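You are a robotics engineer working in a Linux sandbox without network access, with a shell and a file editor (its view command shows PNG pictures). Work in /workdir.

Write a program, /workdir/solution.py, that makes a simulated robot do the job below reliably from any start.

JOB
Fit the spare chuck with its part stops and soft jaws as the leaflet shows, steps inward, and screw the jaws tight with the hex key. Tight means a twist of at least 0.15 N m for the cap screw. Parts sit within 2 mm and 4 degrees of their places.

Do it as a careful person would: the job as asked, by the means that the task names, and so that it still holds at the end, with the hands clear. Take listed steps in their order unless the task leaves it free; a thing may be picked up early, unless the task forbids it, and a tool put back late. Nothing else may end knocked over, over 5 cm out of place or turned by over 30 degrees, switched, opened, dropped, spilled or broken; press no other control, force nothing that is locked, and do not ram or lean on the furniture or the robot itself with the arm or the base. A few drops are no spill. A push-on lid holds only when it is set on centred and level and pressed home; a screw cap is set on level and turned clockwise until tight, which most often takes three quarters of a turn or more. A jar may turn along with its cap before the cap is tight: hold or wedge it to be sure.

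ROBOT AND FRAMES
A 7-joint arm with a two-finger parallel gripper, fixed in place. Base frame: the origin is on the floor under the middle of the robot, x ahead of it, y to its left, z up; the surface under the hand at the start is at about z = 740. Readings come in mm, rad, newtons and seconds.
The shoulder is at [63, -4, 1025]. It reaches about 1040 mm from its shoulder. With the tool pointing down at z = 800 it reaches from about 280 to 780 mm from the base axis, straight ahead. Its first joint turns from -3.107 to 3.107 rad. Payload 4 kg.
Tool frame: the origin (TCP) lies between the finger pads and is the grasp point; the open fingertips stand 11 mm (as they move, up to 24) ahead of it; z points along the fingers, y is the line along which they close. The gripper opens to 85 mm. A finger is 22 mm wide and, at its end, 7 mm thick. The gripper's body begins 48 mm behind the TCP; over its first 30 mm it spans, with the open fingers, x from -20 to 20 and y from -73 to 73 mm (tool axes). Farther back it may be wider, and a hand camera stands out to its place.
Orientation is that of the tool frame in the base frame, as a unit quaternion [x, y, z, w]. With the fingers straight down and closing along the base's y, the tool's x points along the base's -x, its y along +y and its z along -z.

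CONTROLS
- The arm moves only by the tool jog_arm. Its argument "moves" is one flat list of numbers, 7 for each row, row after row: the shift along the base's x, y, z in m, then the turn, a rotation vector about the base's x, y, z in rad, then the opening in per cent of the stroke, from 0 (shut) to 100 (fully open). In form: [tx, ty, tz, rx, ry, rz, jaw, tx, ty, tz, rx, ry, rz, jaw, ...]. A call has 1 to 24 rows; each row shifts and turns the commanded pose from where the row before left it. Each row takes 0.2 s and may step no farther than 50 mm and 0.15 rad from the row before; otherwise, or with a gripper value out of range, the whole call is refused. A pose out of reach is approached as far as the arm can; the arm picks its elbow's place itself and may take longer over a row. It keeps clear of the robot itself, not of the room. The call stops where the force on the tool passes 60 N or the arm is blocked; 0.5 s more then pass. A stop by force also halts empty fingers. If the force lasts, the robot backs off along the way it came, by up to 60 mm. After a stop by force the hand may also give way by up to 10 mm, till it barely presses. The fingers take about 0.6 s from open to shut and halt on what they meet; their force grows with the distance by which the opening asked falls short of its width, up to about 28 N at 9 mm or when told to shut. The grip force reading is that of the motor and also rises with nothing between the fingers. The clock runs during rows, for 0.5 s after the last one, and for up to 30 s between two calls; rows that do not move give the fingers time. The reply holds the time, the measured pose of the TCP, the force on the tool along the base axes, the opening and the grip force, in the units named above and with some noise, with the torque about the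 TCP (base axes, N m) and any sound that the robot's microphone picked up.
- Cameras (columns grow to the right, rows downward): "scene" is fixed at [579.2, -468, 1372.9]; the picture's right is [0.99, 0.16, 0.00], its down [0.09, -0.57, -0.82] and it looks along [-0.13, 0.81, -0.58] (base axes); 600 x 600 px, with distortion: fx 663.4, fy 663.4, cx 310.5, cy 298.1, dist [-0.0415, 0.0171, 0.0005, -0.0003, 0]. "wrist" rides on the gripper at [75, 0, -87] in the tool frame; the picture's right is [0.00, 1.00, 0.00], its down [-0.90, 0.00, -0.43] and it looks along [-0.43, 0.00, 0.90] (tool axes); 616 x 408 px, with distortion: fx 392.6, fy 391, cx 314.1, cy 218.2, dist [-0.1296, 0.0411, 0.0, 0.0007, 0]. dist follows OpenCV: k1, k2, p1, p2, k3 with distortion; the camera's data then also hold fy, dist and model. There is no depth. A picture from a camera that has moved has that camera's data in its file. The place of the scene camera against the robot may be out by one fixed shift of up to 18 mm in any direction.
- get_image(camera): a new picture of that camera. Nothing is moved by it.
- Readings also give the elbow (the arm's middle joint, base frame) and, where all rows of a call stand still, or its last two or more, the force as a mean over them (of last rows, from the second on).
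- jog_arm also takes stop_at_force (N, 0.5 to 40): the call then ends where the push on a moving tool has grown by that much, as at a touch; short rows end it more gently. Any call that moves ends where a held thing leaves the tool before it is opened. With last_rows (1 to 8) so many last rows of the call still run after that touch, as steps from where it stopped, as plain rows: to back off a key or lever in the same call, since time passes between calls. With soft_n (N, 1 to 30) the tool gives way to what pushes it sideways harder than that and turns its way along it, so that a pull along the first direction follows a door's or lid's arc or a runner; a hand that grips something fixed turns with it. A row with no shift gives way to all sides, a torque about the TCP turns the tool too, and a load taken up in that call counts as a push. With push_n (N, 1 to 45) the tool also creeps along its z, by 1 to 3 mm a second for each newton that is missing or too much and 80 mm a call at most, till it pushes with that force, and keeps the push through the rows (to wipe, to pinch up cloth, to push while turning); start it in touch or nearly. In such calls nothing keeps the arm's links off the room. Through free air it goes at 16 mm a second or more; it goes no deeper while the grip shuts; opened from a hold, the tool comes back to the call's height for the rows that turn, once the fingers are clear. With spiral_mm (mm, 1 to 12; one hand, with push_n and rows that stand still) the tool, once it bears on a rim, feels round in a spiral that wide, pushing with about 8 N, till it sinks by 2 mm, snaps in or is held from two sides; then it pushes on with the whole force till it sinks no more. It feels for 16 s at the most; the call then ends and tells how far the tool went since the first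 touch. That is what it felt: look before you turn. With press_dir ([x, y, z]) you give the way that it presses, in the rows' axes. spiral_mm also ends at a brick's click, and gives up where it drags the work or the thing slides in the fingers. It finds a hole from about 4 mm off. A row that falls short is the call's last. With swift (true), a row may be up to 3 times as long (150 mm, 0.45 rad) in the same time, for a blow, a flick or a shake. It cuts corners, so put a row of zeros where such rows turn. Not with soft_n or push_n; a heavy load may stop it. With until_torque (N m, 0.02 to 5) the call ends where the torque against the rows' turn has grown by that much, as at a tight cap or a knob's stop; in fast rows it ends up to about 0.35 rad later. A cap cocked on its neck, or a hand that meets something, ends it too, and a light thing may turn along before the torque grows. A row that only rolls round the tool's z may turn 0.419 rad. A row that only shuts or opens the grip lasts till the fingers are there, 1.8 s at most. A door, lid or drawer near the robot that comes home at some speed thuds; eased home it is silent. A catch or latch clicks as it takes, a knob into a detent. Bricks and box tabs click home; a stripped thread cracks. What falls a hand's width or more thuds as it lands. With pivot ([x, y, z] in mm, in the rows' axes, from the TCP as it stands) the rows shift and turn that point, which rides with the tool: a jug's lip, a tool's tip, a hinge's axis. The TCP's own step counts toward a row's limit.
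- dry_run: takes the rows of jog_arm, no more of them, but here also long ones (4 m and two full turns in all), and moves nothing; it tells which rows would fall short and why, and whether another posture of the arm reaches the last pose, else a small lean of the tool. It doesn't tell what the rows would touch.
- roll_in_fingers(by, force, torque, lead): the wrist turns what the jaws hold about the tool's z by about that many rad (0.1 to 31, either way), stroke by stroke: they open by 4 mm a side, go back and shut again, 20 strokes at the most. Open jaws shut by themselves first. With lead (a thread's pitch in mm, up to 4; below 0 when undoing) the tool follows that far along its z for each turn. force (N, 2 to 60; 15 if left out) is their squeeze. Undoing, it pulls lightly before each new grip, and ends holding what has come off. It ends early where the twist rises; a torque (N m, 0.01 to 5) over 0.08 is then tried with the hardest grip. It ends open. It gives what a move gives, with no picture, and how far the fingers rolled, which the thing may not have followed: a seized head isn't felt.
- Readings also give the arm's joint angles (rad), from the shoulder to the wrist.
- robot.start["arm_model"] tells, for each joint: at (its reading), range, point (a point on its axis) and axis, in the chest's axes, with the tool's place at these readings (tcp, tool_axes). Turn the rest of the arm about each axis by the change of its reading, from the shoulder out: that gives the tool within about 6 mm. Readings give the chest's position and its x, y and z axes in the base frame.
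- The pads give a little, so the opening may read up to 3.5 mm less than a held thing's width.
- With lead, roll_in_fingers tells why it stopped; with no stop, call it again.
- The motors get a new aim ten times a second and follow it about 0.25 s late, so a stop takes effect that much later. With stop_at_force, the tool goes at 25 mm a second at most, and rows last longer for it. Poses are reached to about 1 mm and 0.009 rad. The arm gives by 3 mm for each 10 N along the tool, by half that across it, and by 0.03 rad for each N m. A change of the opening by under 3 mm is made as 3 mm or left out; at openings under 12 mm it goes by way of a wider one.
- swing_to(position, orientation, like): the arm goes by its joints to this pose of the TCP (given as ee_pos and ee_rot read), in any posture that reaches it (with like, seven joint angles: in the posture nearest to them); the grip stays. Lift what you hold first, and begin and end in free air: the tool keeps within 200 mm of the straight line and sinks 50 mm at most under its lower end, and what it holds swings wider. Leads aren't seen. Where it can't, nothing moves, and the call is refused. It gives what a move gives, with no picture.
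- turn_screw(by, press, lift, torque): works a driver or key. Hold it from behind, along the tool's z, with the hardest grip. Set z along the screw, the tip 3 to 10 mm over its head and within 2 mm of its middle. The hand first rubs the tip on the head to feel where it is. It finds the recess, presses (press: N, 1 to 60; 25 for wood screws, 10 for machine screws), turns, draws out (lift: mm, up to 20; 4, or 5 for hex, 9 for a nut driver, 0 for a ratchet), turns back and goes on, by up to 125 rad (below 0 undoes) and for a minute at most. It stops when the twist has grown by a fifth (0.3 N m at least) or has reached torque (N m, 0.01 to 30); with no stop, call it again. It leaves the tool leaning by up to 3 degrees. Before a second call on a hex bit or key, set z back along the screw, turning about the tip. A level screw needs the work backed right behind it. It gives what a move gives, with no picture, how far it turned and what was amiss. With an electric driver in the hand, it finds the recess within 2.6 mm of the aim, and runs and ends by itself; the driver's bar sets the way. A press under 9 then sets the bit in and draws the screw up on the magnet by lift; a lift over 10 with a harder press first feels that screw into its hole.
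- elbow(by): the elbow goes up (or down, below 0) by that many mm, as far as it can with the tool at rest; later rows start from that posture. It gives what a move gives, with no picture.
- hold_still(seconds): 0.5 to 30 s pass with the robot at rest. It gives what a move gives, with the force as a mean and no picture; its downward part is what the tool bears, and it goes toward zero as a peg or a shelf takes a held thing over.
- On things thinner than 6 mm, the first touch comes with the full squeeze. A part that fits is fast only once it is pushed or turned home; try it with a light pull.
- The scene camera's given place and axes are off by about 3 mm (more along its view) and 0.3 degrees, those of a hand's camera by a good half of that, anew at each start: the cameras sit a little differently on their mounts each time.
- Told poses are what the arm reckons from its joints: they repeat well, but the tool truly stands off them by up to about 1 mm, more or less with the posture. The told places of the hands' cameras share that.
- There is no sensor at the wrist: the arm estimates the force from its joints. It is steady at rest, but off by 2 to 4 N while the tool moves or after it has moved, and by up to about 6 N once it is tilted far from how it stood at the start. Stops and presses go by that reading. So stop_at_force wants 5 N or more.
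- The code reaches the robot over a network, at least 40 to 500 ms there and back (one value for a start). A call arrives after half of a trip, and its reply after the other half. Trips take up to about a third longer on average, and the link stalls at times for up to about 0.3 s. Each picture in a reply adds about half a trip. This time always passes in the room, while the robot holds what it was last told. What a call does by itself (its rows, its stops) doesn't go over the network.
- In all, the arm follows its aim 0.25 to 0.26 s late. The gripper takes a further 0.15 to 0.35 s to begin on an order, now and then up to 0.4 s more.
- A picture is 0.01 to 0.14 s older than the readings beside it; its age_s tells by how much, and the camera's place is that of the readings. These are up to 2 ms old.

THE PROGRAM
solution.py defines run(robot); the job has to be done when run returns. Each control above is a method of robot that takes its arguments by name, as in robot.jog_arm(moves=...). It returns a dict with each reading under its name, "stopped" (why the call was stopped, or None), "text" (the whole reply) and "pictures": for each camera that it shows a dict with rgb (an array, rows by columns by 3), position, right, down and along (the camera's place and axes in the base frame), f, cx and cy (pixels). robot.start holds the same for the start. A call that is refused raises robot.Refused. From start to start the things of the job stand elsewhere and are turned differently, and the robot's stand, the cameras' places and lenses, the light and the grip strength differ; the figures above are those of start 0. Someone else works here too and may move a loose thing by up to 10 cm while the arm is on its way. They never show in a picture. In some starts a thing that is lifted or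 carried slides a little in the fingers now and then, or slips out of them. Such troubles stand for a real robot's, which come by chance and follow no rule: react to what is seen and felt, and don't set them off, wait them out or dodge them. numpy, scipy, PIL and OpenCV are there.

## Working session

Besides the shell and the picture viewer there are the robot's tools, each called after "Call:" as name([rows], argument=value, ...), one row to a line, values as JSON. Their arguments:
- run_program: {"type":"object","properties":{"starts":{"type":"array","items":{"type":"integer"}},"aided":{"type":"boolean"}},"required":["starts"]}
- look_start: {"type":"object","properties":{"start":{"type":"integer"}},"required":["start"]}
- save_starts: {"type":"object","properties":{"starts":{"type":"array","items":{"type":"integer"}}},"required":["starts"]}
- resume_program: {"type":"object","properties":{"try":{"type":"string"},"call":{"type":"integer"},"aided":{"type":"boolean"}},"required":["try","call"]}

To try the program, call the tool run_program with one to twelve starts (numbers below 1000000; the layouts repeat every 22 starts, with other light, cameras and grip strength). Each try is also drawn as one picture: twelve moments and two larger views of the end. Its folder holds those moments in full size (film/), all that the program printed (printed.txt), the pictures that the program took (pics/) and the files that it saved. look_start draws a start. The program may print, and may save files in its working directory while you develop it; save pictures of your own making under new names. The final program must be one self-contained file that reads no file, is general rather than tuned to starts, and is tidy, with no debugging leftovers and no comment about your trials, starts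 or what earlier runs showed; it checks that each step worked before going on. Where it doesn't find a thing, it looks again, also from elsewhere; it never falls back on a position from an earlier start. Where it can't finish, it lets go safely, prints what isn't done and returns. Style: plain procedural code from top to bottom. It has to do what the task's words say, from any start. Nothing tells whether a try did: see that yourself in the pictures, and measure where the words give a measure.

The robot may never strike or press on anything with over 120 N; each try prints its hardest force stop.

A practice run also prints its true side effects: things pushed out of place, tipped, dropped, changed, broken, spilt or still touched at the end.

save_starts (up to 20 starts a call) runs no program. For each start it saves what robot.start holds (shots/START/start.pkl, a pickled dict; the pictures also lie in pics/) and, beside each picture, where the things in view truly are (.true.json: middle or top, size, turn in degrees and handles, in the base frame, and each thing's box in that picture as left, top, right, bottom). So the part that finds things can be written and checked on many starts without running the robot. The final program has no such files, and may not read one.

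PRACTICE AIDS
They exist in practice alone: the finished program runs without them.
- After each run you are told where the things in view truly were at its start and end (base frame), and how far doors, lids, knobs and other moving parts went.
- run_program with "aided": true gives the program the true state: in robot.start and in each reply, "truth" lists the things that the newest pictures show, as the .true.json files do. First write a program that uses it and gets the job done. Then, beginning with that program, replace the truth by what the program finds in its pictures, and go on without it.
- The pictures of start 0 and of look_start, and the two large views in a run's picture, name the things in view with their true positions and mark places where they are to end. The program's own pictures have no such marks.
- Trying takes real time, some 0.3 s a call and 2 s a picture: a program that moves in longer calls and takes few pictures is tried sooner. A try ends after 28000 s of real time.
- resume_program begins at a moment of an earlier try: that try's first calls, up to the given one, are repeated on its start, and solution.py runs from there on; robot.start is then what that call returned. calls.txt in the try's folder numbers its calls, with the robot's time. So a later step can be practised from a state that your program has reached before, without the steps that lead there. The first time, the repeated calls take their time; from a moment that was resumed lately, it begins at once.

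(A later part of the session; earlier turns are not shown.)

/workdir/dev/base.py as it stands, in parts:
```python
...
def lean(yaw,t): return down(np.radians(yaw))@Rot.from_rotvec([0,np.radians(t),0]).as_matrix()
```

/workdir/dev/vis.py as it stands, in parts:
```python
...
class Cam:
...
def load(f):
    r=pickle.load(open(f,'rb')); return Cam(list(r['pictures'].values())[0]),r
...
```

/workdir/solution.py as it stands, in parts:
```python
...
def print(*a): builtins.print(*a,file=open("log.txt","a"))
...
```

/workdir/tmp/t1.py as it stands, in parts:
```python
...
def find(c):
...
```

View /workdir/tmp/b.png

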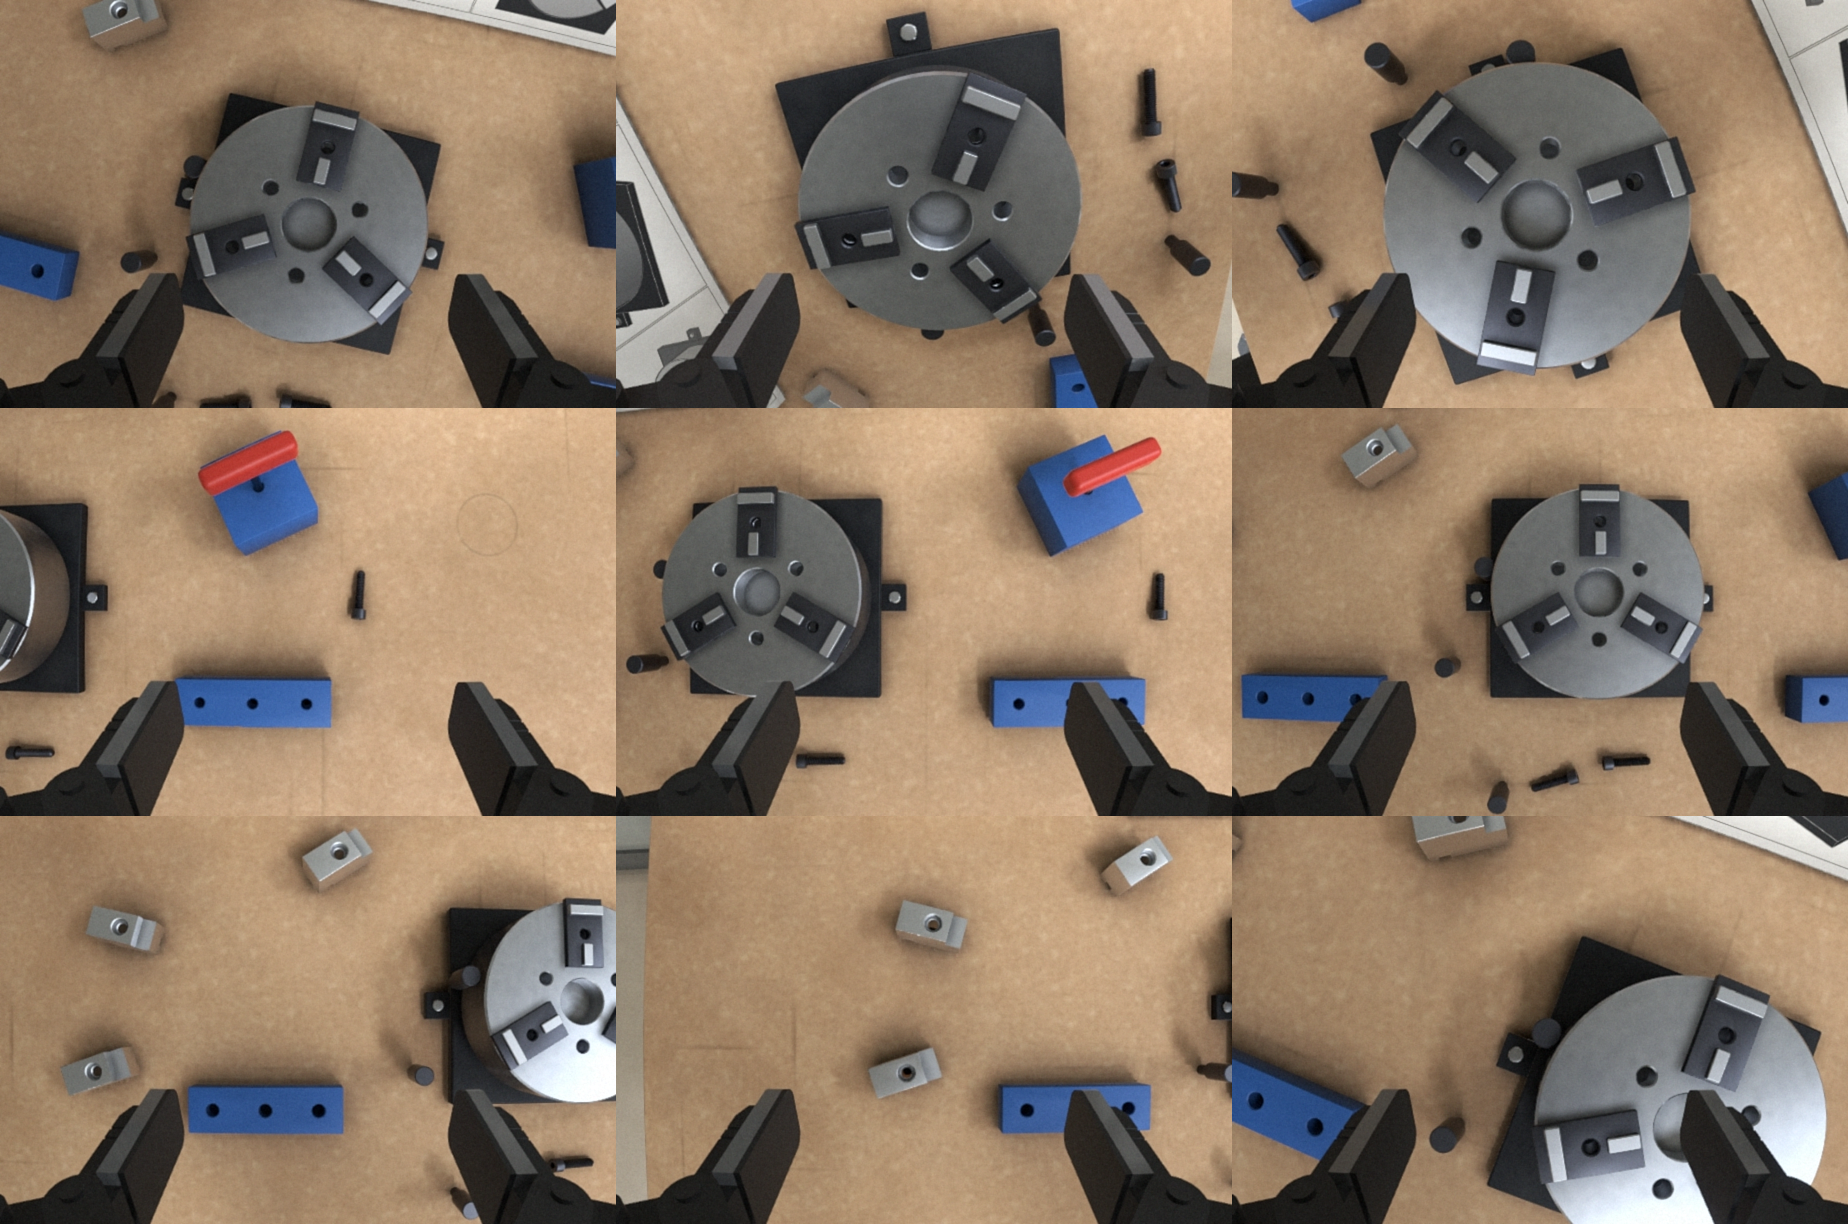

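```bash
cd /workdir; grep -B3 REFUSED runs/008_start3/log.txt runs/008_start15/log.txt | cut -c1-190; for d in runs/007_* runs/008_*; do s=${d##*start}; mkdir -p data/$s; cp $d/*.pkl data/$s/; done
cat > dev/p1_geometry.py <<'E'
UP = np.array([0.0, 0.0, 1.0])
FLAT = np.array([1.0, 1.0, 0.0])


def unit(v):
    return v / np.maximum(np.linalg.norm(v, axis=-1, keepdims=True), 1e-9)


def wrap(a):
    return (a + np.pi) % (2 * np.pi) - np.pi


def heading(a):
    return np.array([np.cos(a), np.sin(a), 0.0])


def bearing(v):
    return np.arctan2(v[1], v[0])


def rot_y(a):
    c, s = np.cos(a), np.sin(a)
    return np.array([[c, 0, s], [0, 1.0, 0], [-s, 0, c]])


def rot_z(a):
    c, s = np.cos(a), np.sin(a)
    return np.array([[c, -s, 0], [s, c, 0], [0, 0, 1.0]])


def rot(vector):
    return cv2.Rodrigues(np.array(vector, float))[0]


def rot_vector(R):
    return Rotation.from_matrix(R).as_rotvec()


def frame(p, R=np.eye(3)):
    T = np.eye(4)
    T[:3, :3], T[:3, 3] = R, p
    return T


def inverse(T):
    return frame(-T[:3, :3].T @ T[:3, 3], T[:3, :3].T)


def apply(T, points):
    return np.asarray(points, float) @ T[:3, :3].T + T[:3, 3]


def shifted(T, by):
    return frame(T[:3, 3] + by, T[:3, :3])


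def hand_axes(yaw, lean=0.0):
    """The tool pointing down with its x along yaw, its tip then swung toward that way by lean."""
    return rot_z(yaw) @ np.diag([1.0, -1.0, -1.0]) @ rot_y(lean)
E
cat > tmp/lib.py <<'E'
import numpy as np, cv2, pickle, glob, time, sys
from scipy.spatial.transform import Rotation
np.set_printoptions(suppress=True,linewidth=200,precision=2)
exec(open('/workdir/dev/p1_geometry.py').read())
E
cat > tmp/ba.py <<'E'
exec(open('/workdir/tmp/lib.py').read())
MOUNT=frame([75,0,-87.],np.array([[0,-0.9023,-0.4311],[1,0,0],[0,-0.4311,0.9023]]))
def mk(r):
    p=r['pictures']['wrist']; u,_,vt=np.linalg.svd(np.c_[p['right'],p['down'],p['along']])
    rgb=p['rgb'].astype(np.float32)
    return dict(told=frame(p['position'],u@vt),f=np.array([p['f'],p['fy']]),c=np.array([p['cx'],p['cy']]),dist=np.array(p['dist'],float),rgb=rgb,lum=rgb.mean(2),w=r['arm']['gripper_width'],truth=r['truth'])
def project(pic,T,P):
    q=(P-T[:3,3])@T[:3,:3]; x=q[...,0]/q[...,2]; y=q[...,1]/q[...,2]
    r2=x*x+y*y; k1,k2,p1,p2,k3=pic['dist']; f=1+r2*(k1+r2*(k2+r2*k3))
    return np.stack([x*f+2*p1*x*y+p2*(r2+2*x*x),y*f+p1*(r2+2*y*y)+2*p2*x*y],-1)*pic['f']+pic['c']
def seg(a,b,out,n,tag):
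    s=(np.arange(n)+0.5)[:,None]/n
    return np.c_[np.array(a)*(1-s)+np.array(b)*s,np.tile(unit(np.array(b,float)-a),(n,1)),np.tile(out,(n,1)),np.full(n,tag)]
def rect(x0,x1,y,z,m,tag,step=3):
    nx,ny=max(1,int((x1-x0-2*m)/step)),max(1,int((2*y-2*m)/step))
    return np.vstack([seg([x0+m,y,z],[x1-m,y,z],[0,1,0],nx,tag),seg([x0+m,-y,z],[x1-m,-y,z],[0,-1,0],nx,tag),seg([x0,-y+m,z],[x0,y-m,z],[-1,0,0],ny,tag),seg([x1,-y+m,z],[x1,y-m,z],[1,0,0],ny,tag)])
def circ(x,r,z,a,tag):
    e=np.c_[np.cos(a),np.sin(a),0*a]
    return np.c_[e*r+[x,0,z],-e[:,1],e[:,0],0*a,e,np.full(len(a),tag)]
names='rim rimz holeR holer holez j0 j1 jw jz t0 t1 tw tz c0 c1 cw'.split()
D0=np.array([80,-1.5,35.3,5.3,-1,26,79,14.5,6,27,44,4,9,66.5,74.5,14])
def chuck(D):
    rim,rimz,hR,hr,hz,j0,j1,jw,jz,t0,t1,tw,tz,c0,c1,cw=D
    E=np.vstack([circ(0,rim,rimz,np.radians(np.linspace(20,100,24)),0),circ(-hR,hr,hz,np.arange(12)*np.pi/6,1),rect(j0,j1,jw,jz,1.5,2),rect(t0,t1,tw,tz,1.5,3,2),rect(c0,c1,cw,tz,1.5,4,2)])
    keep=np.ones(len(E),bool); E0=E
    out=[]
    for k in range(3):
        R=rot_z(k*2*np.pi/3); out.append(np.c_[E[:,:3]@R.T,E[:,3:6]@R.T,E[:,6:9]@R.T,E[:,9]])
    return np.vstack(out)
F0=np.array([11,11,0.,7.])
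def fingers(F,w):
    a,tip,gap,th=F; E=[]
    for s in (1,-1):
        y=s*(w/2+gap)
        E+=[seg([-8,y,tip],[8,y,tip],[0,0,1],10,5),seg([-a,y,tip-3],[-a,y,tip-25],[-1,0,0],12,6),seg([a,y+s*1.5,tip],[a,y+s*(th-1.5),tip],[0,0,1],5,7),seg([a,y+s*th,tip-2],[a,y+s*th,tip-9],[0,s,0],5,8)]
    return np.vstack(E)
def search(pic,cam,T,E,rng,sign,img):
    P=apply(T,E[:,:3]); uv=project(pic,cam,P); t=unit(project(pic,cam,P+0.2*E[:,3:6]@T[:3,:3].T)-uv); n=np.c_[-t[:,1],t[:,0]]
    o=project(pic,cam,P+0.2*E[:,6:9]@T[:3,:3].T)-uv; n*=np.sign((o*n).sum(1))[:,None]
    s=np.arange(-rng-1,rng+1.01,0.5)
    prof=0
    for k in (-1,0,1):
        q=(uv[:,None]+s[None,:,None]*n[:,None]+k*t[:,None]).astype(np.float32)
        prof=prof+cv2.remap(img,q[...,0],q[...,1],cv2.INTER_CUBIC,borderMode=cv2.BORDER_REPLICATE)/3
    g=prof[:,:-2]-prof[:,2:]
    g=np.where(sign[:,None]==0,abs(g),g*sign[:,None])
    k=g[:,1:-1].argmax(1)+1; i=np.arange(len(k)); a,b,c=g[i,k-1],g[i,k],g[i,k+1]
    d=s[k+1]+0.25*(a-c)/np.minimum(a-2*b+c,-1e-6)
    ok=(b>5)&(b>=a)&(b>=c)&(uv>3).all(1)&(uv<[612,404]).all(1)
    return uv+n*d[:,None],n,ok
def fmask(uv): return (uv[:,1]>262)&((uv[:,0]<195)|(uv[:,0]>437))
def corr(m): return frame(m[:3],rot(m[3:]/300))
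exec(open('/workdir/tmp/t1.py').read().split('for s in range(28)')[0])
data={}
for s in sorted(int(d.split('/')[1]) for d in glob.glob('data/*')):
    rs=[pickle.load(open(f,'rb')) for f in sorted(glob.glob(f'data/{s}/c?.pkl'))]
    (sc,x,y,a),_=find(Cam(rs[0]['pictures']['wrist']))
    data[s]=dict(pics=[mk(r) for r in rs],fp=[mk(pickle.load(open(f,'rb'))) for f in sorted(glob.glob(f'data/{s}/s?.pkl'))],x=np.array([x,y,800,np.radians(a)*60,0,0,0,0,0,0.]))
def Tc(x): return frame(x[:3],rot_z(x[3]/60))
def collect(d,D,F,rng,frng):
    x=d['x']; obs=[]; E=chuck(D)
    for p in d['pics']:
        cam=p['told']@corr(x[4:]); T=Tc(x); e=apply(inverse(T),cam[:3,3])
        away=((e-E[:,:3])*E[:,6:9]).sum(1)<0
        sign=np.array([0,-1,-1,1,1])[E[:,9].astype(int)]
        uv,n,ok=search(p,cam,T,E,rng,sign,p['lum'])
        ok&=(away|(E[:,9]==1))&~fmask(uv)
        loc=np.hypot(E[:,0],E[:,1]); ok&=~((E[:,9]==2)&(loc>66))
        obs.append((p,np.where(ok)[0],uv[ok],n[ok]))
    fobs=[]
    if frng:
      for p in d['fp']:
        E=fingers(F,85.2); uv,n,ok=search(p,MOUNT@corr(x[4:]),np.eye(4),E,frng,-np.ones(len(E)),p['lum'])
        fobs.append((p,np.where(ok)[0],uv[ok],n[ok]))
    return obs,fobs
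def resid(x,D,F,o):
    P=apply(Tc(x),chuck(D)[:,:3]); r=[((project(p,p['told']@corr(x[4:]),P[i])-uv)*n).sum(1) for p,i,uv,n in o[0]]
    P=fingers(F,85.2)[:,:3]; r+=[((project(p,MOUNT@corr(x[4:]),P[i])-uv)*n).sum(1) for p,i,uv,n in o[1]]
    return np.concatenate(r)
from scipy.optimize import least_squares
D=D0.copy(); F=F0.copy()
def per(d,rng,frng):
    o=collect(d,D,F,rng,frng); r=least_squares(lambda x:np.r_[resid(x,D,F,o),x[4:]*0.3],d['x'],loss='soft_l1',f_scale=0.3*max(1,rng/3),max_nfev=8); d['x']=r.x; return o
for s,d in data.items():
    for rng in (12,8,5,3): per(d,rng,0)
for it in range(4):
    O={s:per(d,2,0) for s,d in data.items()}
    D=least_squares(lambda D:np.concatenate([resid(d['x'],D,F,O[s]) for s,d in data.items()]+[D-D0]),D,loss='soft_l1',f_scale=0.3,max_nfev=4).x
print(dict(zip(names,np.round(D,2).tolist())))
for s,d in data.items(): r=resid(d['x'],D,F,O[s]); print(s,d['x'][:3],np.degrees(d['x'][3]/60).round(2),d['x'][4:],'med',np.median(abs(r)).round(2),len(r))
for rng in (10,6,4):
    O={s:([],collect(d,D,F,2,rng)[1]) for s,d in data.items()}
    F=least_squares(lambda F:np.concatenate([resid(d['x'],D,F,O[s]) for s,d in data.items()]),F,loss='soft_l1',f_scale=1).x
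print('F',F)
for s,d in data.items():
    x=d['x']; o=O[s]
    r=least_squares(lambda m:resid(np.r_[x[:4],x[4:7]+m,x[7:]],D,F,o),np.zeros(3),loss='soft_l1',f_scale=0.3)
    print(s,'finger shift',r.x,np.median(abs(r.fun)).round(2),end=' | views ')
    for ob in collect(d,D,F,2,0)[0]:
        r=least_squares(lambda m:resid(np.r_[x[:3]+m,x[3:]],D,F,([ob],[])),np.zeros(3),loss='soft_l1',f_scale=0.3); print(r.x.round(1),end='')
    print()
pickle.dump({s:d['x'] for s,d in data.items()},open('tmp/ba.pkl','wb'))
E
time python3 tmp/ba.py 2>&1 | grep -v -i warn
```

```text
runs/008_start3/log.txt-like [ 1.093  0.982  0.     0.824  0.05   1.251 -0.526]
runs/008_start3/log.txt-swing [386.4 598.8 877.3] err [ 0.73  0.3  -0.1 ] [0.004  0.0018 0.0005] F [0.6, 0.7, -0.7] q [1.094, 0.981, 0.012, 0.826, 0.037, 1.248, -0.517] t 64.8 None
runs/008_start3/log.txt-like [ 1.788  0.43   0.713  2.205 -1.152  0.329  1.116]
runs/008_start3/log.txt:REFUSED it found no way there; nothing moved
--
runs/008_start15/log.txt-like [ 1.499  0.363  0.     1.742 -0.055  0.593  0.11 ]
runs/008_start15/log.txt-swing [ 90.  552.3 979.2] err [ 0.   -0.42  0.24] [-0.0007 -0.0052 -0.0026] F [0.2, -0.2, 1.3] q [1.48, 0.363, -0.026, 1.742, -0.028, 0.593, 0.087] t 38.5 None
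runs/008_start15/log.txt-like [ 1.893  0.408 -0.     1.671  0.228  0.65  -0.475]
runs/008_start15/log.txt:REFUSED it found no way there; nothing moved
Traceback (most recent call last):
  File "/workdir/tmp/ba.py", line 88, in <module>
    D=least_squares(lambda D:np.concatenate([resid(d['x'],D,F,O[s]) for s,d in data.items()]+[D-D0]),D,loss='soft_l1',f_scale=0.3,max_nfev=4).x
      ~~~~~~~~~~~~~^^^^^^^^^^^^^^^^^^^^^^^^^^^^^^^^^^^^^^^^^^^^^^^^^^^^^^^^^^^^^^^^^^^^^^^^^^^^^^^^^^^^^^^^^^^^^^^^^^^^^^^^^^^^^^^^^^^^^^^^^^
  File "/workdir/tmp/ba.py", line 88, in <lambda>
    D=least_squares(lambda D:np.concatenate([resid(d['x'],D,F,O[s]) for s,d in data.items()]+[D-D0]),D,loss='soft_l1',f_scale=0.3,max_nfev=4).x
                                             ~~~~~^^^^^^^^^^^^^^^^^
  File "/workdir/tmp/ba.py", line 77, in resid
    P=apply(Tc(x),chuck(D)[:,:3]); r=[((project(p,p['told']@corr(x[4:]),P[i])-uv)*n).sum(1) for p,i,uv,n in o[0]]
                                                                        ~^^^
IndexError: index 384 is out of bounds for axis 0 with size 384
real	0m7.616s
user	0m10.268s
sys	0m0.452s
```

```bash
cd /workdir; sed -i 's|nx,ny=max(1,int((x1-x0-2\*m)/step)),max(1,int((2\*y-2\*m)/step))|nx,ny={2:(16,8),3:(7,3),4:(3,12)}[tag]|' tmp/ba.py; time python3 tmp/ba.py 2>&1 | grep -v -i warn | tail -40
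```

```text
{'rim': 80.11, 'rimz': -1.16, 'holeR': 35.06, 'holer': 5.26, 'holez': -0.51, 'j0': 25.97, 'j1': 79.0, 'jw': 14.98, 'jz': 5.06, 't0': 27.42, 't1': 43.75, 'tw': 3.73, 'tz': 8.5, 'c0': 66.37, 'c1': 73.85, 'cw': 13.79}
0 [572.81 289.48 801.4 ] 45.48 [-1.17  0.36 -0.96 -0.29  0.03 -2.53] med 0.24 1054
1 [713.92  78.4  801.06] 45.17 [ 0.63 -1.19 -2.65 -0.07  0.37  0.21] med 0.25 1080
2 [ 431.46 -431.67  801.04] 75.53 [-0.45 -0.93 -4.64 -0.7   1.62 -3.51] med 0.3 1192
3 [360.27 431.39 801.33] 45.67 [-2.22  1.02  0.27 -0.23  0.55 -3.2 ] med 0.22 1132
5 [610.21 199.59 801.08] 0.2 [-0.24  2.   -1.07  0.27  0.53 -0.68] med 0.25 1110
8 [430.8  361.06 799.88] 44.85 [ 1.99 -1.49 -0.92  0.31 -0.17  1.06] med 0.17 1204
10 [360.1  501.96 801.36] 44.85 [-2.27 -0.29  2.82  1.04 -0.1   1.6 ] med 0.21 1093
11 [659.55 199.77 801.19] -0.78 [ 2.08  1.94 -2.07  0.69 -1.24  4.16] med 0.21 1172
13 [660.23 149.59 800.75] -0.15 [-0.27  0.52  0.17 -0.36 -0.23 -0.63] med 0.21 1170
15 [299.64 609.94 800.25] 89.78 [ 0.4  -0.68  3.38 -0.55 -0.08  2.01] med 0.19 1179
17 [431.43 431.38 800.74] 45.12 [ 0.14 -0.95  1.49  1.01  1.62 -0.78] med 0.28 1139
18 [660.09 150.95 802.45] 0.42 [-0.83 -0.2  -2.42 -0.99  1.33 -1.88] med 0.24 1144
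F [ 9.55  9.38 -0.7   8.28]
0 finger shift [-0.06  0.    0.21] 0.3 | views [0.1 0.  0.1][-0.   0.  -0.1][-0.1  0.1 -0. ][-0.1  0.1  0.1][ 0.1 -0.1  0. ]
1 finger shift [ 0.02 -0.07  0.25] 0.16 | views [-0.  -0.1  0.4][ 0.1 -0.   0. ][-0.2 -0.2 -0. ][ 0.1 -0.1 -0.6][0.  0.  0.2]
2 finger shift [-0.28 -0.33  0.52] 0.31 | views [0.1 0.1 0.1][-0.1 -0.   0.2][-0.2 -0.2 -0.4][ 0.2 -0.1  0.3][-0.1  0.2 -0.2]
3 finger shift [-0.35  0.12  0.24] 0.37 | views [-0.   0.  -0.1][ 0.1 -0.2  0.5][-0.1 -0.1 -0.3][-0.  -0.1  0. ][ 0.   0.  -0.1]
5 finger shift [-0.09 -0.04  0.08] 0.19 | views [-0.1  0.   0.1][-0.   0.1 -0.1][-0.1 -0.1 -0.4][-0.1  0.   0.4][ 0.   0.1 -0.1]
8 finger shift [-0.14  0.12 -0.41] 0.16 | views [ 0. -0. -0.][ 0.  -0.   0.1][-0.1  0.  -0.1][-0.1 -0.   0.2][ 0.1  0.1 -0.2]
10 finger shift [ 0.15 -0.2   0.05] 0.21 | views [-0.  -0.  -0.3][ 0.1  0.1 -0.1][-0.  -0.2 -0.1][-0.1  0.   0.1][-0.  0.  0.]
11 finger shift [ 0.27 -0.41 -0.27] 0.37 | views [-0.  -0.1 -0. ][0.2 0.  0. ][-0.1 -0.1 -0.1][-0.1  0.1 -0.1][0. 0. 0.]
13 finger shift [-0.15  0.23 -0.37] 0.08 | views [-0. -0. -0.][-0.1 -0.2  0.2][-0.   0.1 -0.1][0.  0.  0.1][-0.   0.  -0.2]
15 finger shift [-0.05  0.4  -0.63] 0.2 | views [ 0.  0. -0.][-0.  -0.1  0.1][-0.2  0.1 -0.2][ 0.1 -0.   0.2][ 0.   0.  -0.1]
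17 finger shift [-0.11  0.03 -0.27] 0.16 | views [-0.1  0.   0.1][-0.  -0.1  0.1][ 0.2 -0.1 -0.4][0.1 0.  0.2][-0.1 -0.  -0. ]
18 finger shift [-0.01 -0.03  0.37] 0.23 | views [ 0.  0. -0.][-0.1 -0.2  0.3][-0.1  0.2 -0.2][-0.  -0.1  0.1][ 0.1 -0.  -0.1]
real	0m14.186s
user	0m19.960s
sys	0m0.431s
```

```bash
cd /workdir; cat > tmp/col.py <<'E'
exec(open('/workdir/tmp/lib.py').read())
rows=[]
for f in ['data/2/s1.pkl','data/17/s2.pkl','data/10/s3.pkl','data/8/p3.pkl','data/15/p3.pkl']:
    r=pickle.load(open(f,'rb')); rgb=cv2.GaussianBlur(r['pictures']['wrist']['rgb'].astype(np.float32),(0,0),0.7)
    L=np.log(rgb+6); warm=L[...,0]-L[...,2]; rg=L[...,0]-L[...,1]; lum=np.log(rgb.mean(2)+6)
    wood=(warm>0.3)&(warm<1.0)&(rg>0.08)&(rg<0.45)&(lum>4)
    w0=np.median(warm[wood]); wood&=abs(warm-w0)<0.15
    sm=lambda a:cv2.GaussianBlur(a,(0,0),40)
    W=wood.astype(np.float32); ref=(sm(lum*W)+0.01*np.median(lum[wood]))/(sm(W)+0.01)
    print(f,w0,np.exp(np.median(lum[wood])))
    a=cv2.applyColorMap(np.clip((lum-ref+2)/2.5*255,0,255).astype(np.uint8),cv2.COLORMAP_JET)
    b=cv2.applyColorMap(np.clip((warm-w0+1)/1.25*255,0,255).astype(np.uint8),cv2.COLORMAP_JET)
    rows.append(np.hstack([r['pictures']['wrist']['rgb'][:,:,::-1],a,b]))
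bar=cv2.applyColorMap(np.tile(np.linspace(0,255,616).astype(np.uint8),(16,3)),cv2.COLORMAP_JET)
for k in range(15): bar[:,int(k*616/5)]=255
cv2.imwrite('tmp/a.png',cv2.resize(np.vstack(rows+[bar]),None,fx=0.8,fy=0.8,interpolation=cv2.INTER_AREA))
E
python3 tmp/col.py
```

```text
data/2/s1.pkl 0.49517298 149.5324
data/17/s2.pkl 0.6180434 112.09845
data/10/s3.pkl 0.5293999 131.72612
data/8/p3.pkl 0.47816992 140.91478
data/15/p3.pkl 0.3971367 173.66635
```

View /workdir/tmp/a.png

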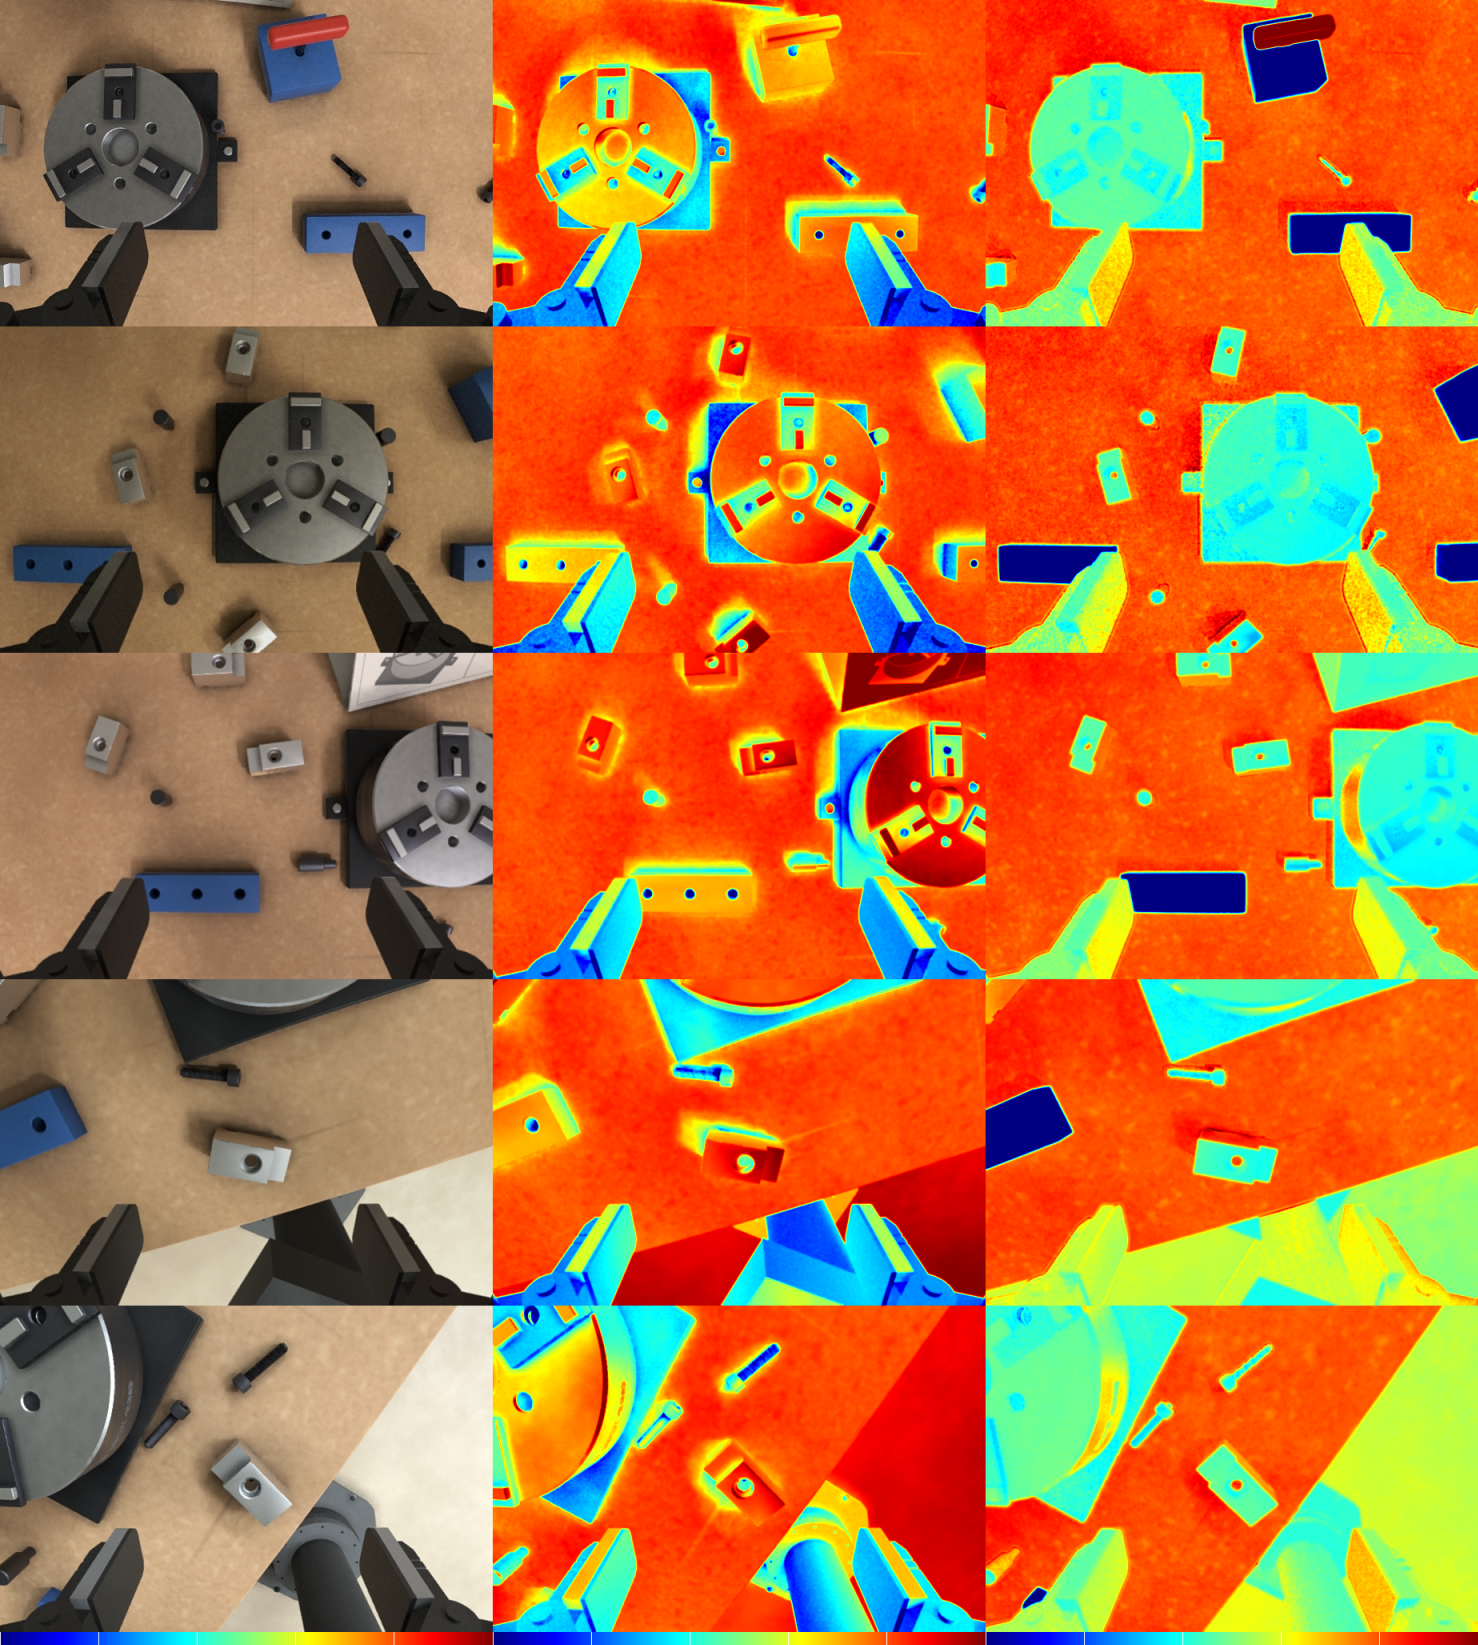

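```bash
cd /workdir; ls; ls dev tmp data runs | head -150; cat dev/p1_geometry.py; cat dev/kin0.py
```

```text
data
dev
pics
runs
shots
solution.py
start0
tmp
data:
0
1
10
11
13
15
17
18
2
3
5
8

dev:
base.py
kin0.py
p1_geometry.py
vis.py

runs:
002_start1
004_start0
005_start0
006_start0
007_start13
007_start2
008_start0
008_start1
008_start10
008_start11
008_start15
008_start17
008_start18
008_start3
008_start5
008_start8

tmp:
a.png
b.png
ba.pkl
ba.py
c.png
col.py
lib.py
m_scene0.png
m_scene1.png
m_scene2.png
m_scene3.png
m_wrist0.png
m_wrist1.png
m_wrist2.png
m_wrist3.png
mont.py
show.py
t1.py
UP = np.array([0.0, 0.0, 1.0])
FLAT = np.array([1.0, 1.0, 0.0])


def unit(v):
    return v / np.maximum(np.linalg.norm(v, axis=-1, keepdims=True), 1e-9)


def wrap(a):
    return (a + np.pi) % (2 * np.pi) - np.pi


def heading(a):
    return np.array([np.cos(a), np.sin(a), 0.0])


def bearing(v):
    return np.arctan2(v[1], v[0])


def rot_y(a):
    c, s = np.cos(a), np.sin(a)
    return np.array([[c, 0, s], [0, 1.0, 0], [-s, 0, c]])


def rot_z(a):
    c, s = np.cos(a), np.sin(a)
    return np.array([[c, -s, 0], [s, c, 0], [0, 0, 1.0]])


def rot(vector):
    return cv2.Rodrigues(np.array(vector, float))[0]


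def rot_vector(R):
    return Rotation.from_matrix(R).as_rotvec()


def frame(p, R=np.eye(3)):
    T = np.eye(4)
    T[:3, :3], T[:3, 3] = R, p
    return T


def inverse(T):
    return frame(-T[:3, :3].T @ T[:3, 3], T[:3, :3].T)


def apply(T, points):
    return np.asarray(points, float) @ T[:3, :3].T + T[:3, 3]


def shifted(T, by):
    return frame(T[:3, 3] + by, T[:3, :3])


def hand_axes(yaw, lean=0.0):
    """The tool pointing down with its x along yaw, its tip then swung toward that way by lean."""
    return rot_z(yaw) @ np.diag([1.0, -1.0, -1.0]) @ rot_y(lean)
def rz(a): c,s=np.cos(a),np.sin(a); return np.array([[c,-s,0],[s,c,0],[0,0,1.]])
def ry(a): c,s=np.cos(a),np.sin(a); return np.array([[c,0,s],[0,1.,0],[-s,0,c]])
SH=np.array([60.,0,1025]); L1,L2,L3=420.9,314.4,309.5
def wrap(a): return (a+np.pi)%(2*np.pi)-np.pi
def postures(p,R,reach=728):
    w=p-R[:,2]*L3-SH; d=np.linalg.norm(w)
    if not 262<d<reach: return []
    q4=np.arccos((d*d-L1*L1-L2*L2)/(2*L1*L2)); n=w/d
    up=np.array([0,0,1.])-n*n[2]; up/=np.linalg.norm(up); side=np.cross(up,n)
    ca=(L1*L1+d*d-L2*L2)/(2*L1*d); out=[]
    for sw in (0,0.3,-0.3,0.6,-0.6):
        u=n*ca+np.sqrt(1-ca*ca)*(up*np.cos(sw)+side*np.sin(sw))
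        q1=np.arctan2(u[1],u[0]); q2=np.arccos(u[2])
        if abs(wrap(q1-np.arctan2(n[1],n[0])))>np.pi/2: q1=wrap(q1+np.pi); q2=-q2
        A=rz(q1)@ry(q2); f=A.T@(w-u*L1); q3=-np.arctan2(f[1],f[0])
        M=(A@rz(-q3)@ry(q4)).T@R@rz(np.pi)
        q6=np.arccos(np.clip(M[2,2],-1,1)); q5=-np.arctan2(M[1,2],M[0,2]); q7=-np.arctan2(M[2,1],-M[2,0])
        if abs(q5)>np.pi/2: q5,q6,q7=wrap(q5+np.pi),-q6,wrap(q7+np.pi)
        if abs(q6)<1.95 and abs(q7)<2.85: out.append((abs(sw)+3*max(0,0.35-abs(q6))+2*max(0,abs(q7)-2.5),np.array([q1,q2,q3,q4,q5,q6,q7])))
    return sorted(out,key=lambda t:t[0])
def go(p,R):
    c=postures(np.array(p,float),R)
    if not c: print('no posture',p); return False
    print('like',np.round(c[0][1],3))
    try: swing(p,R,c[0][1])
    except S['robot'].Refused as e: print('REFUSED',e); return False
    return True
```

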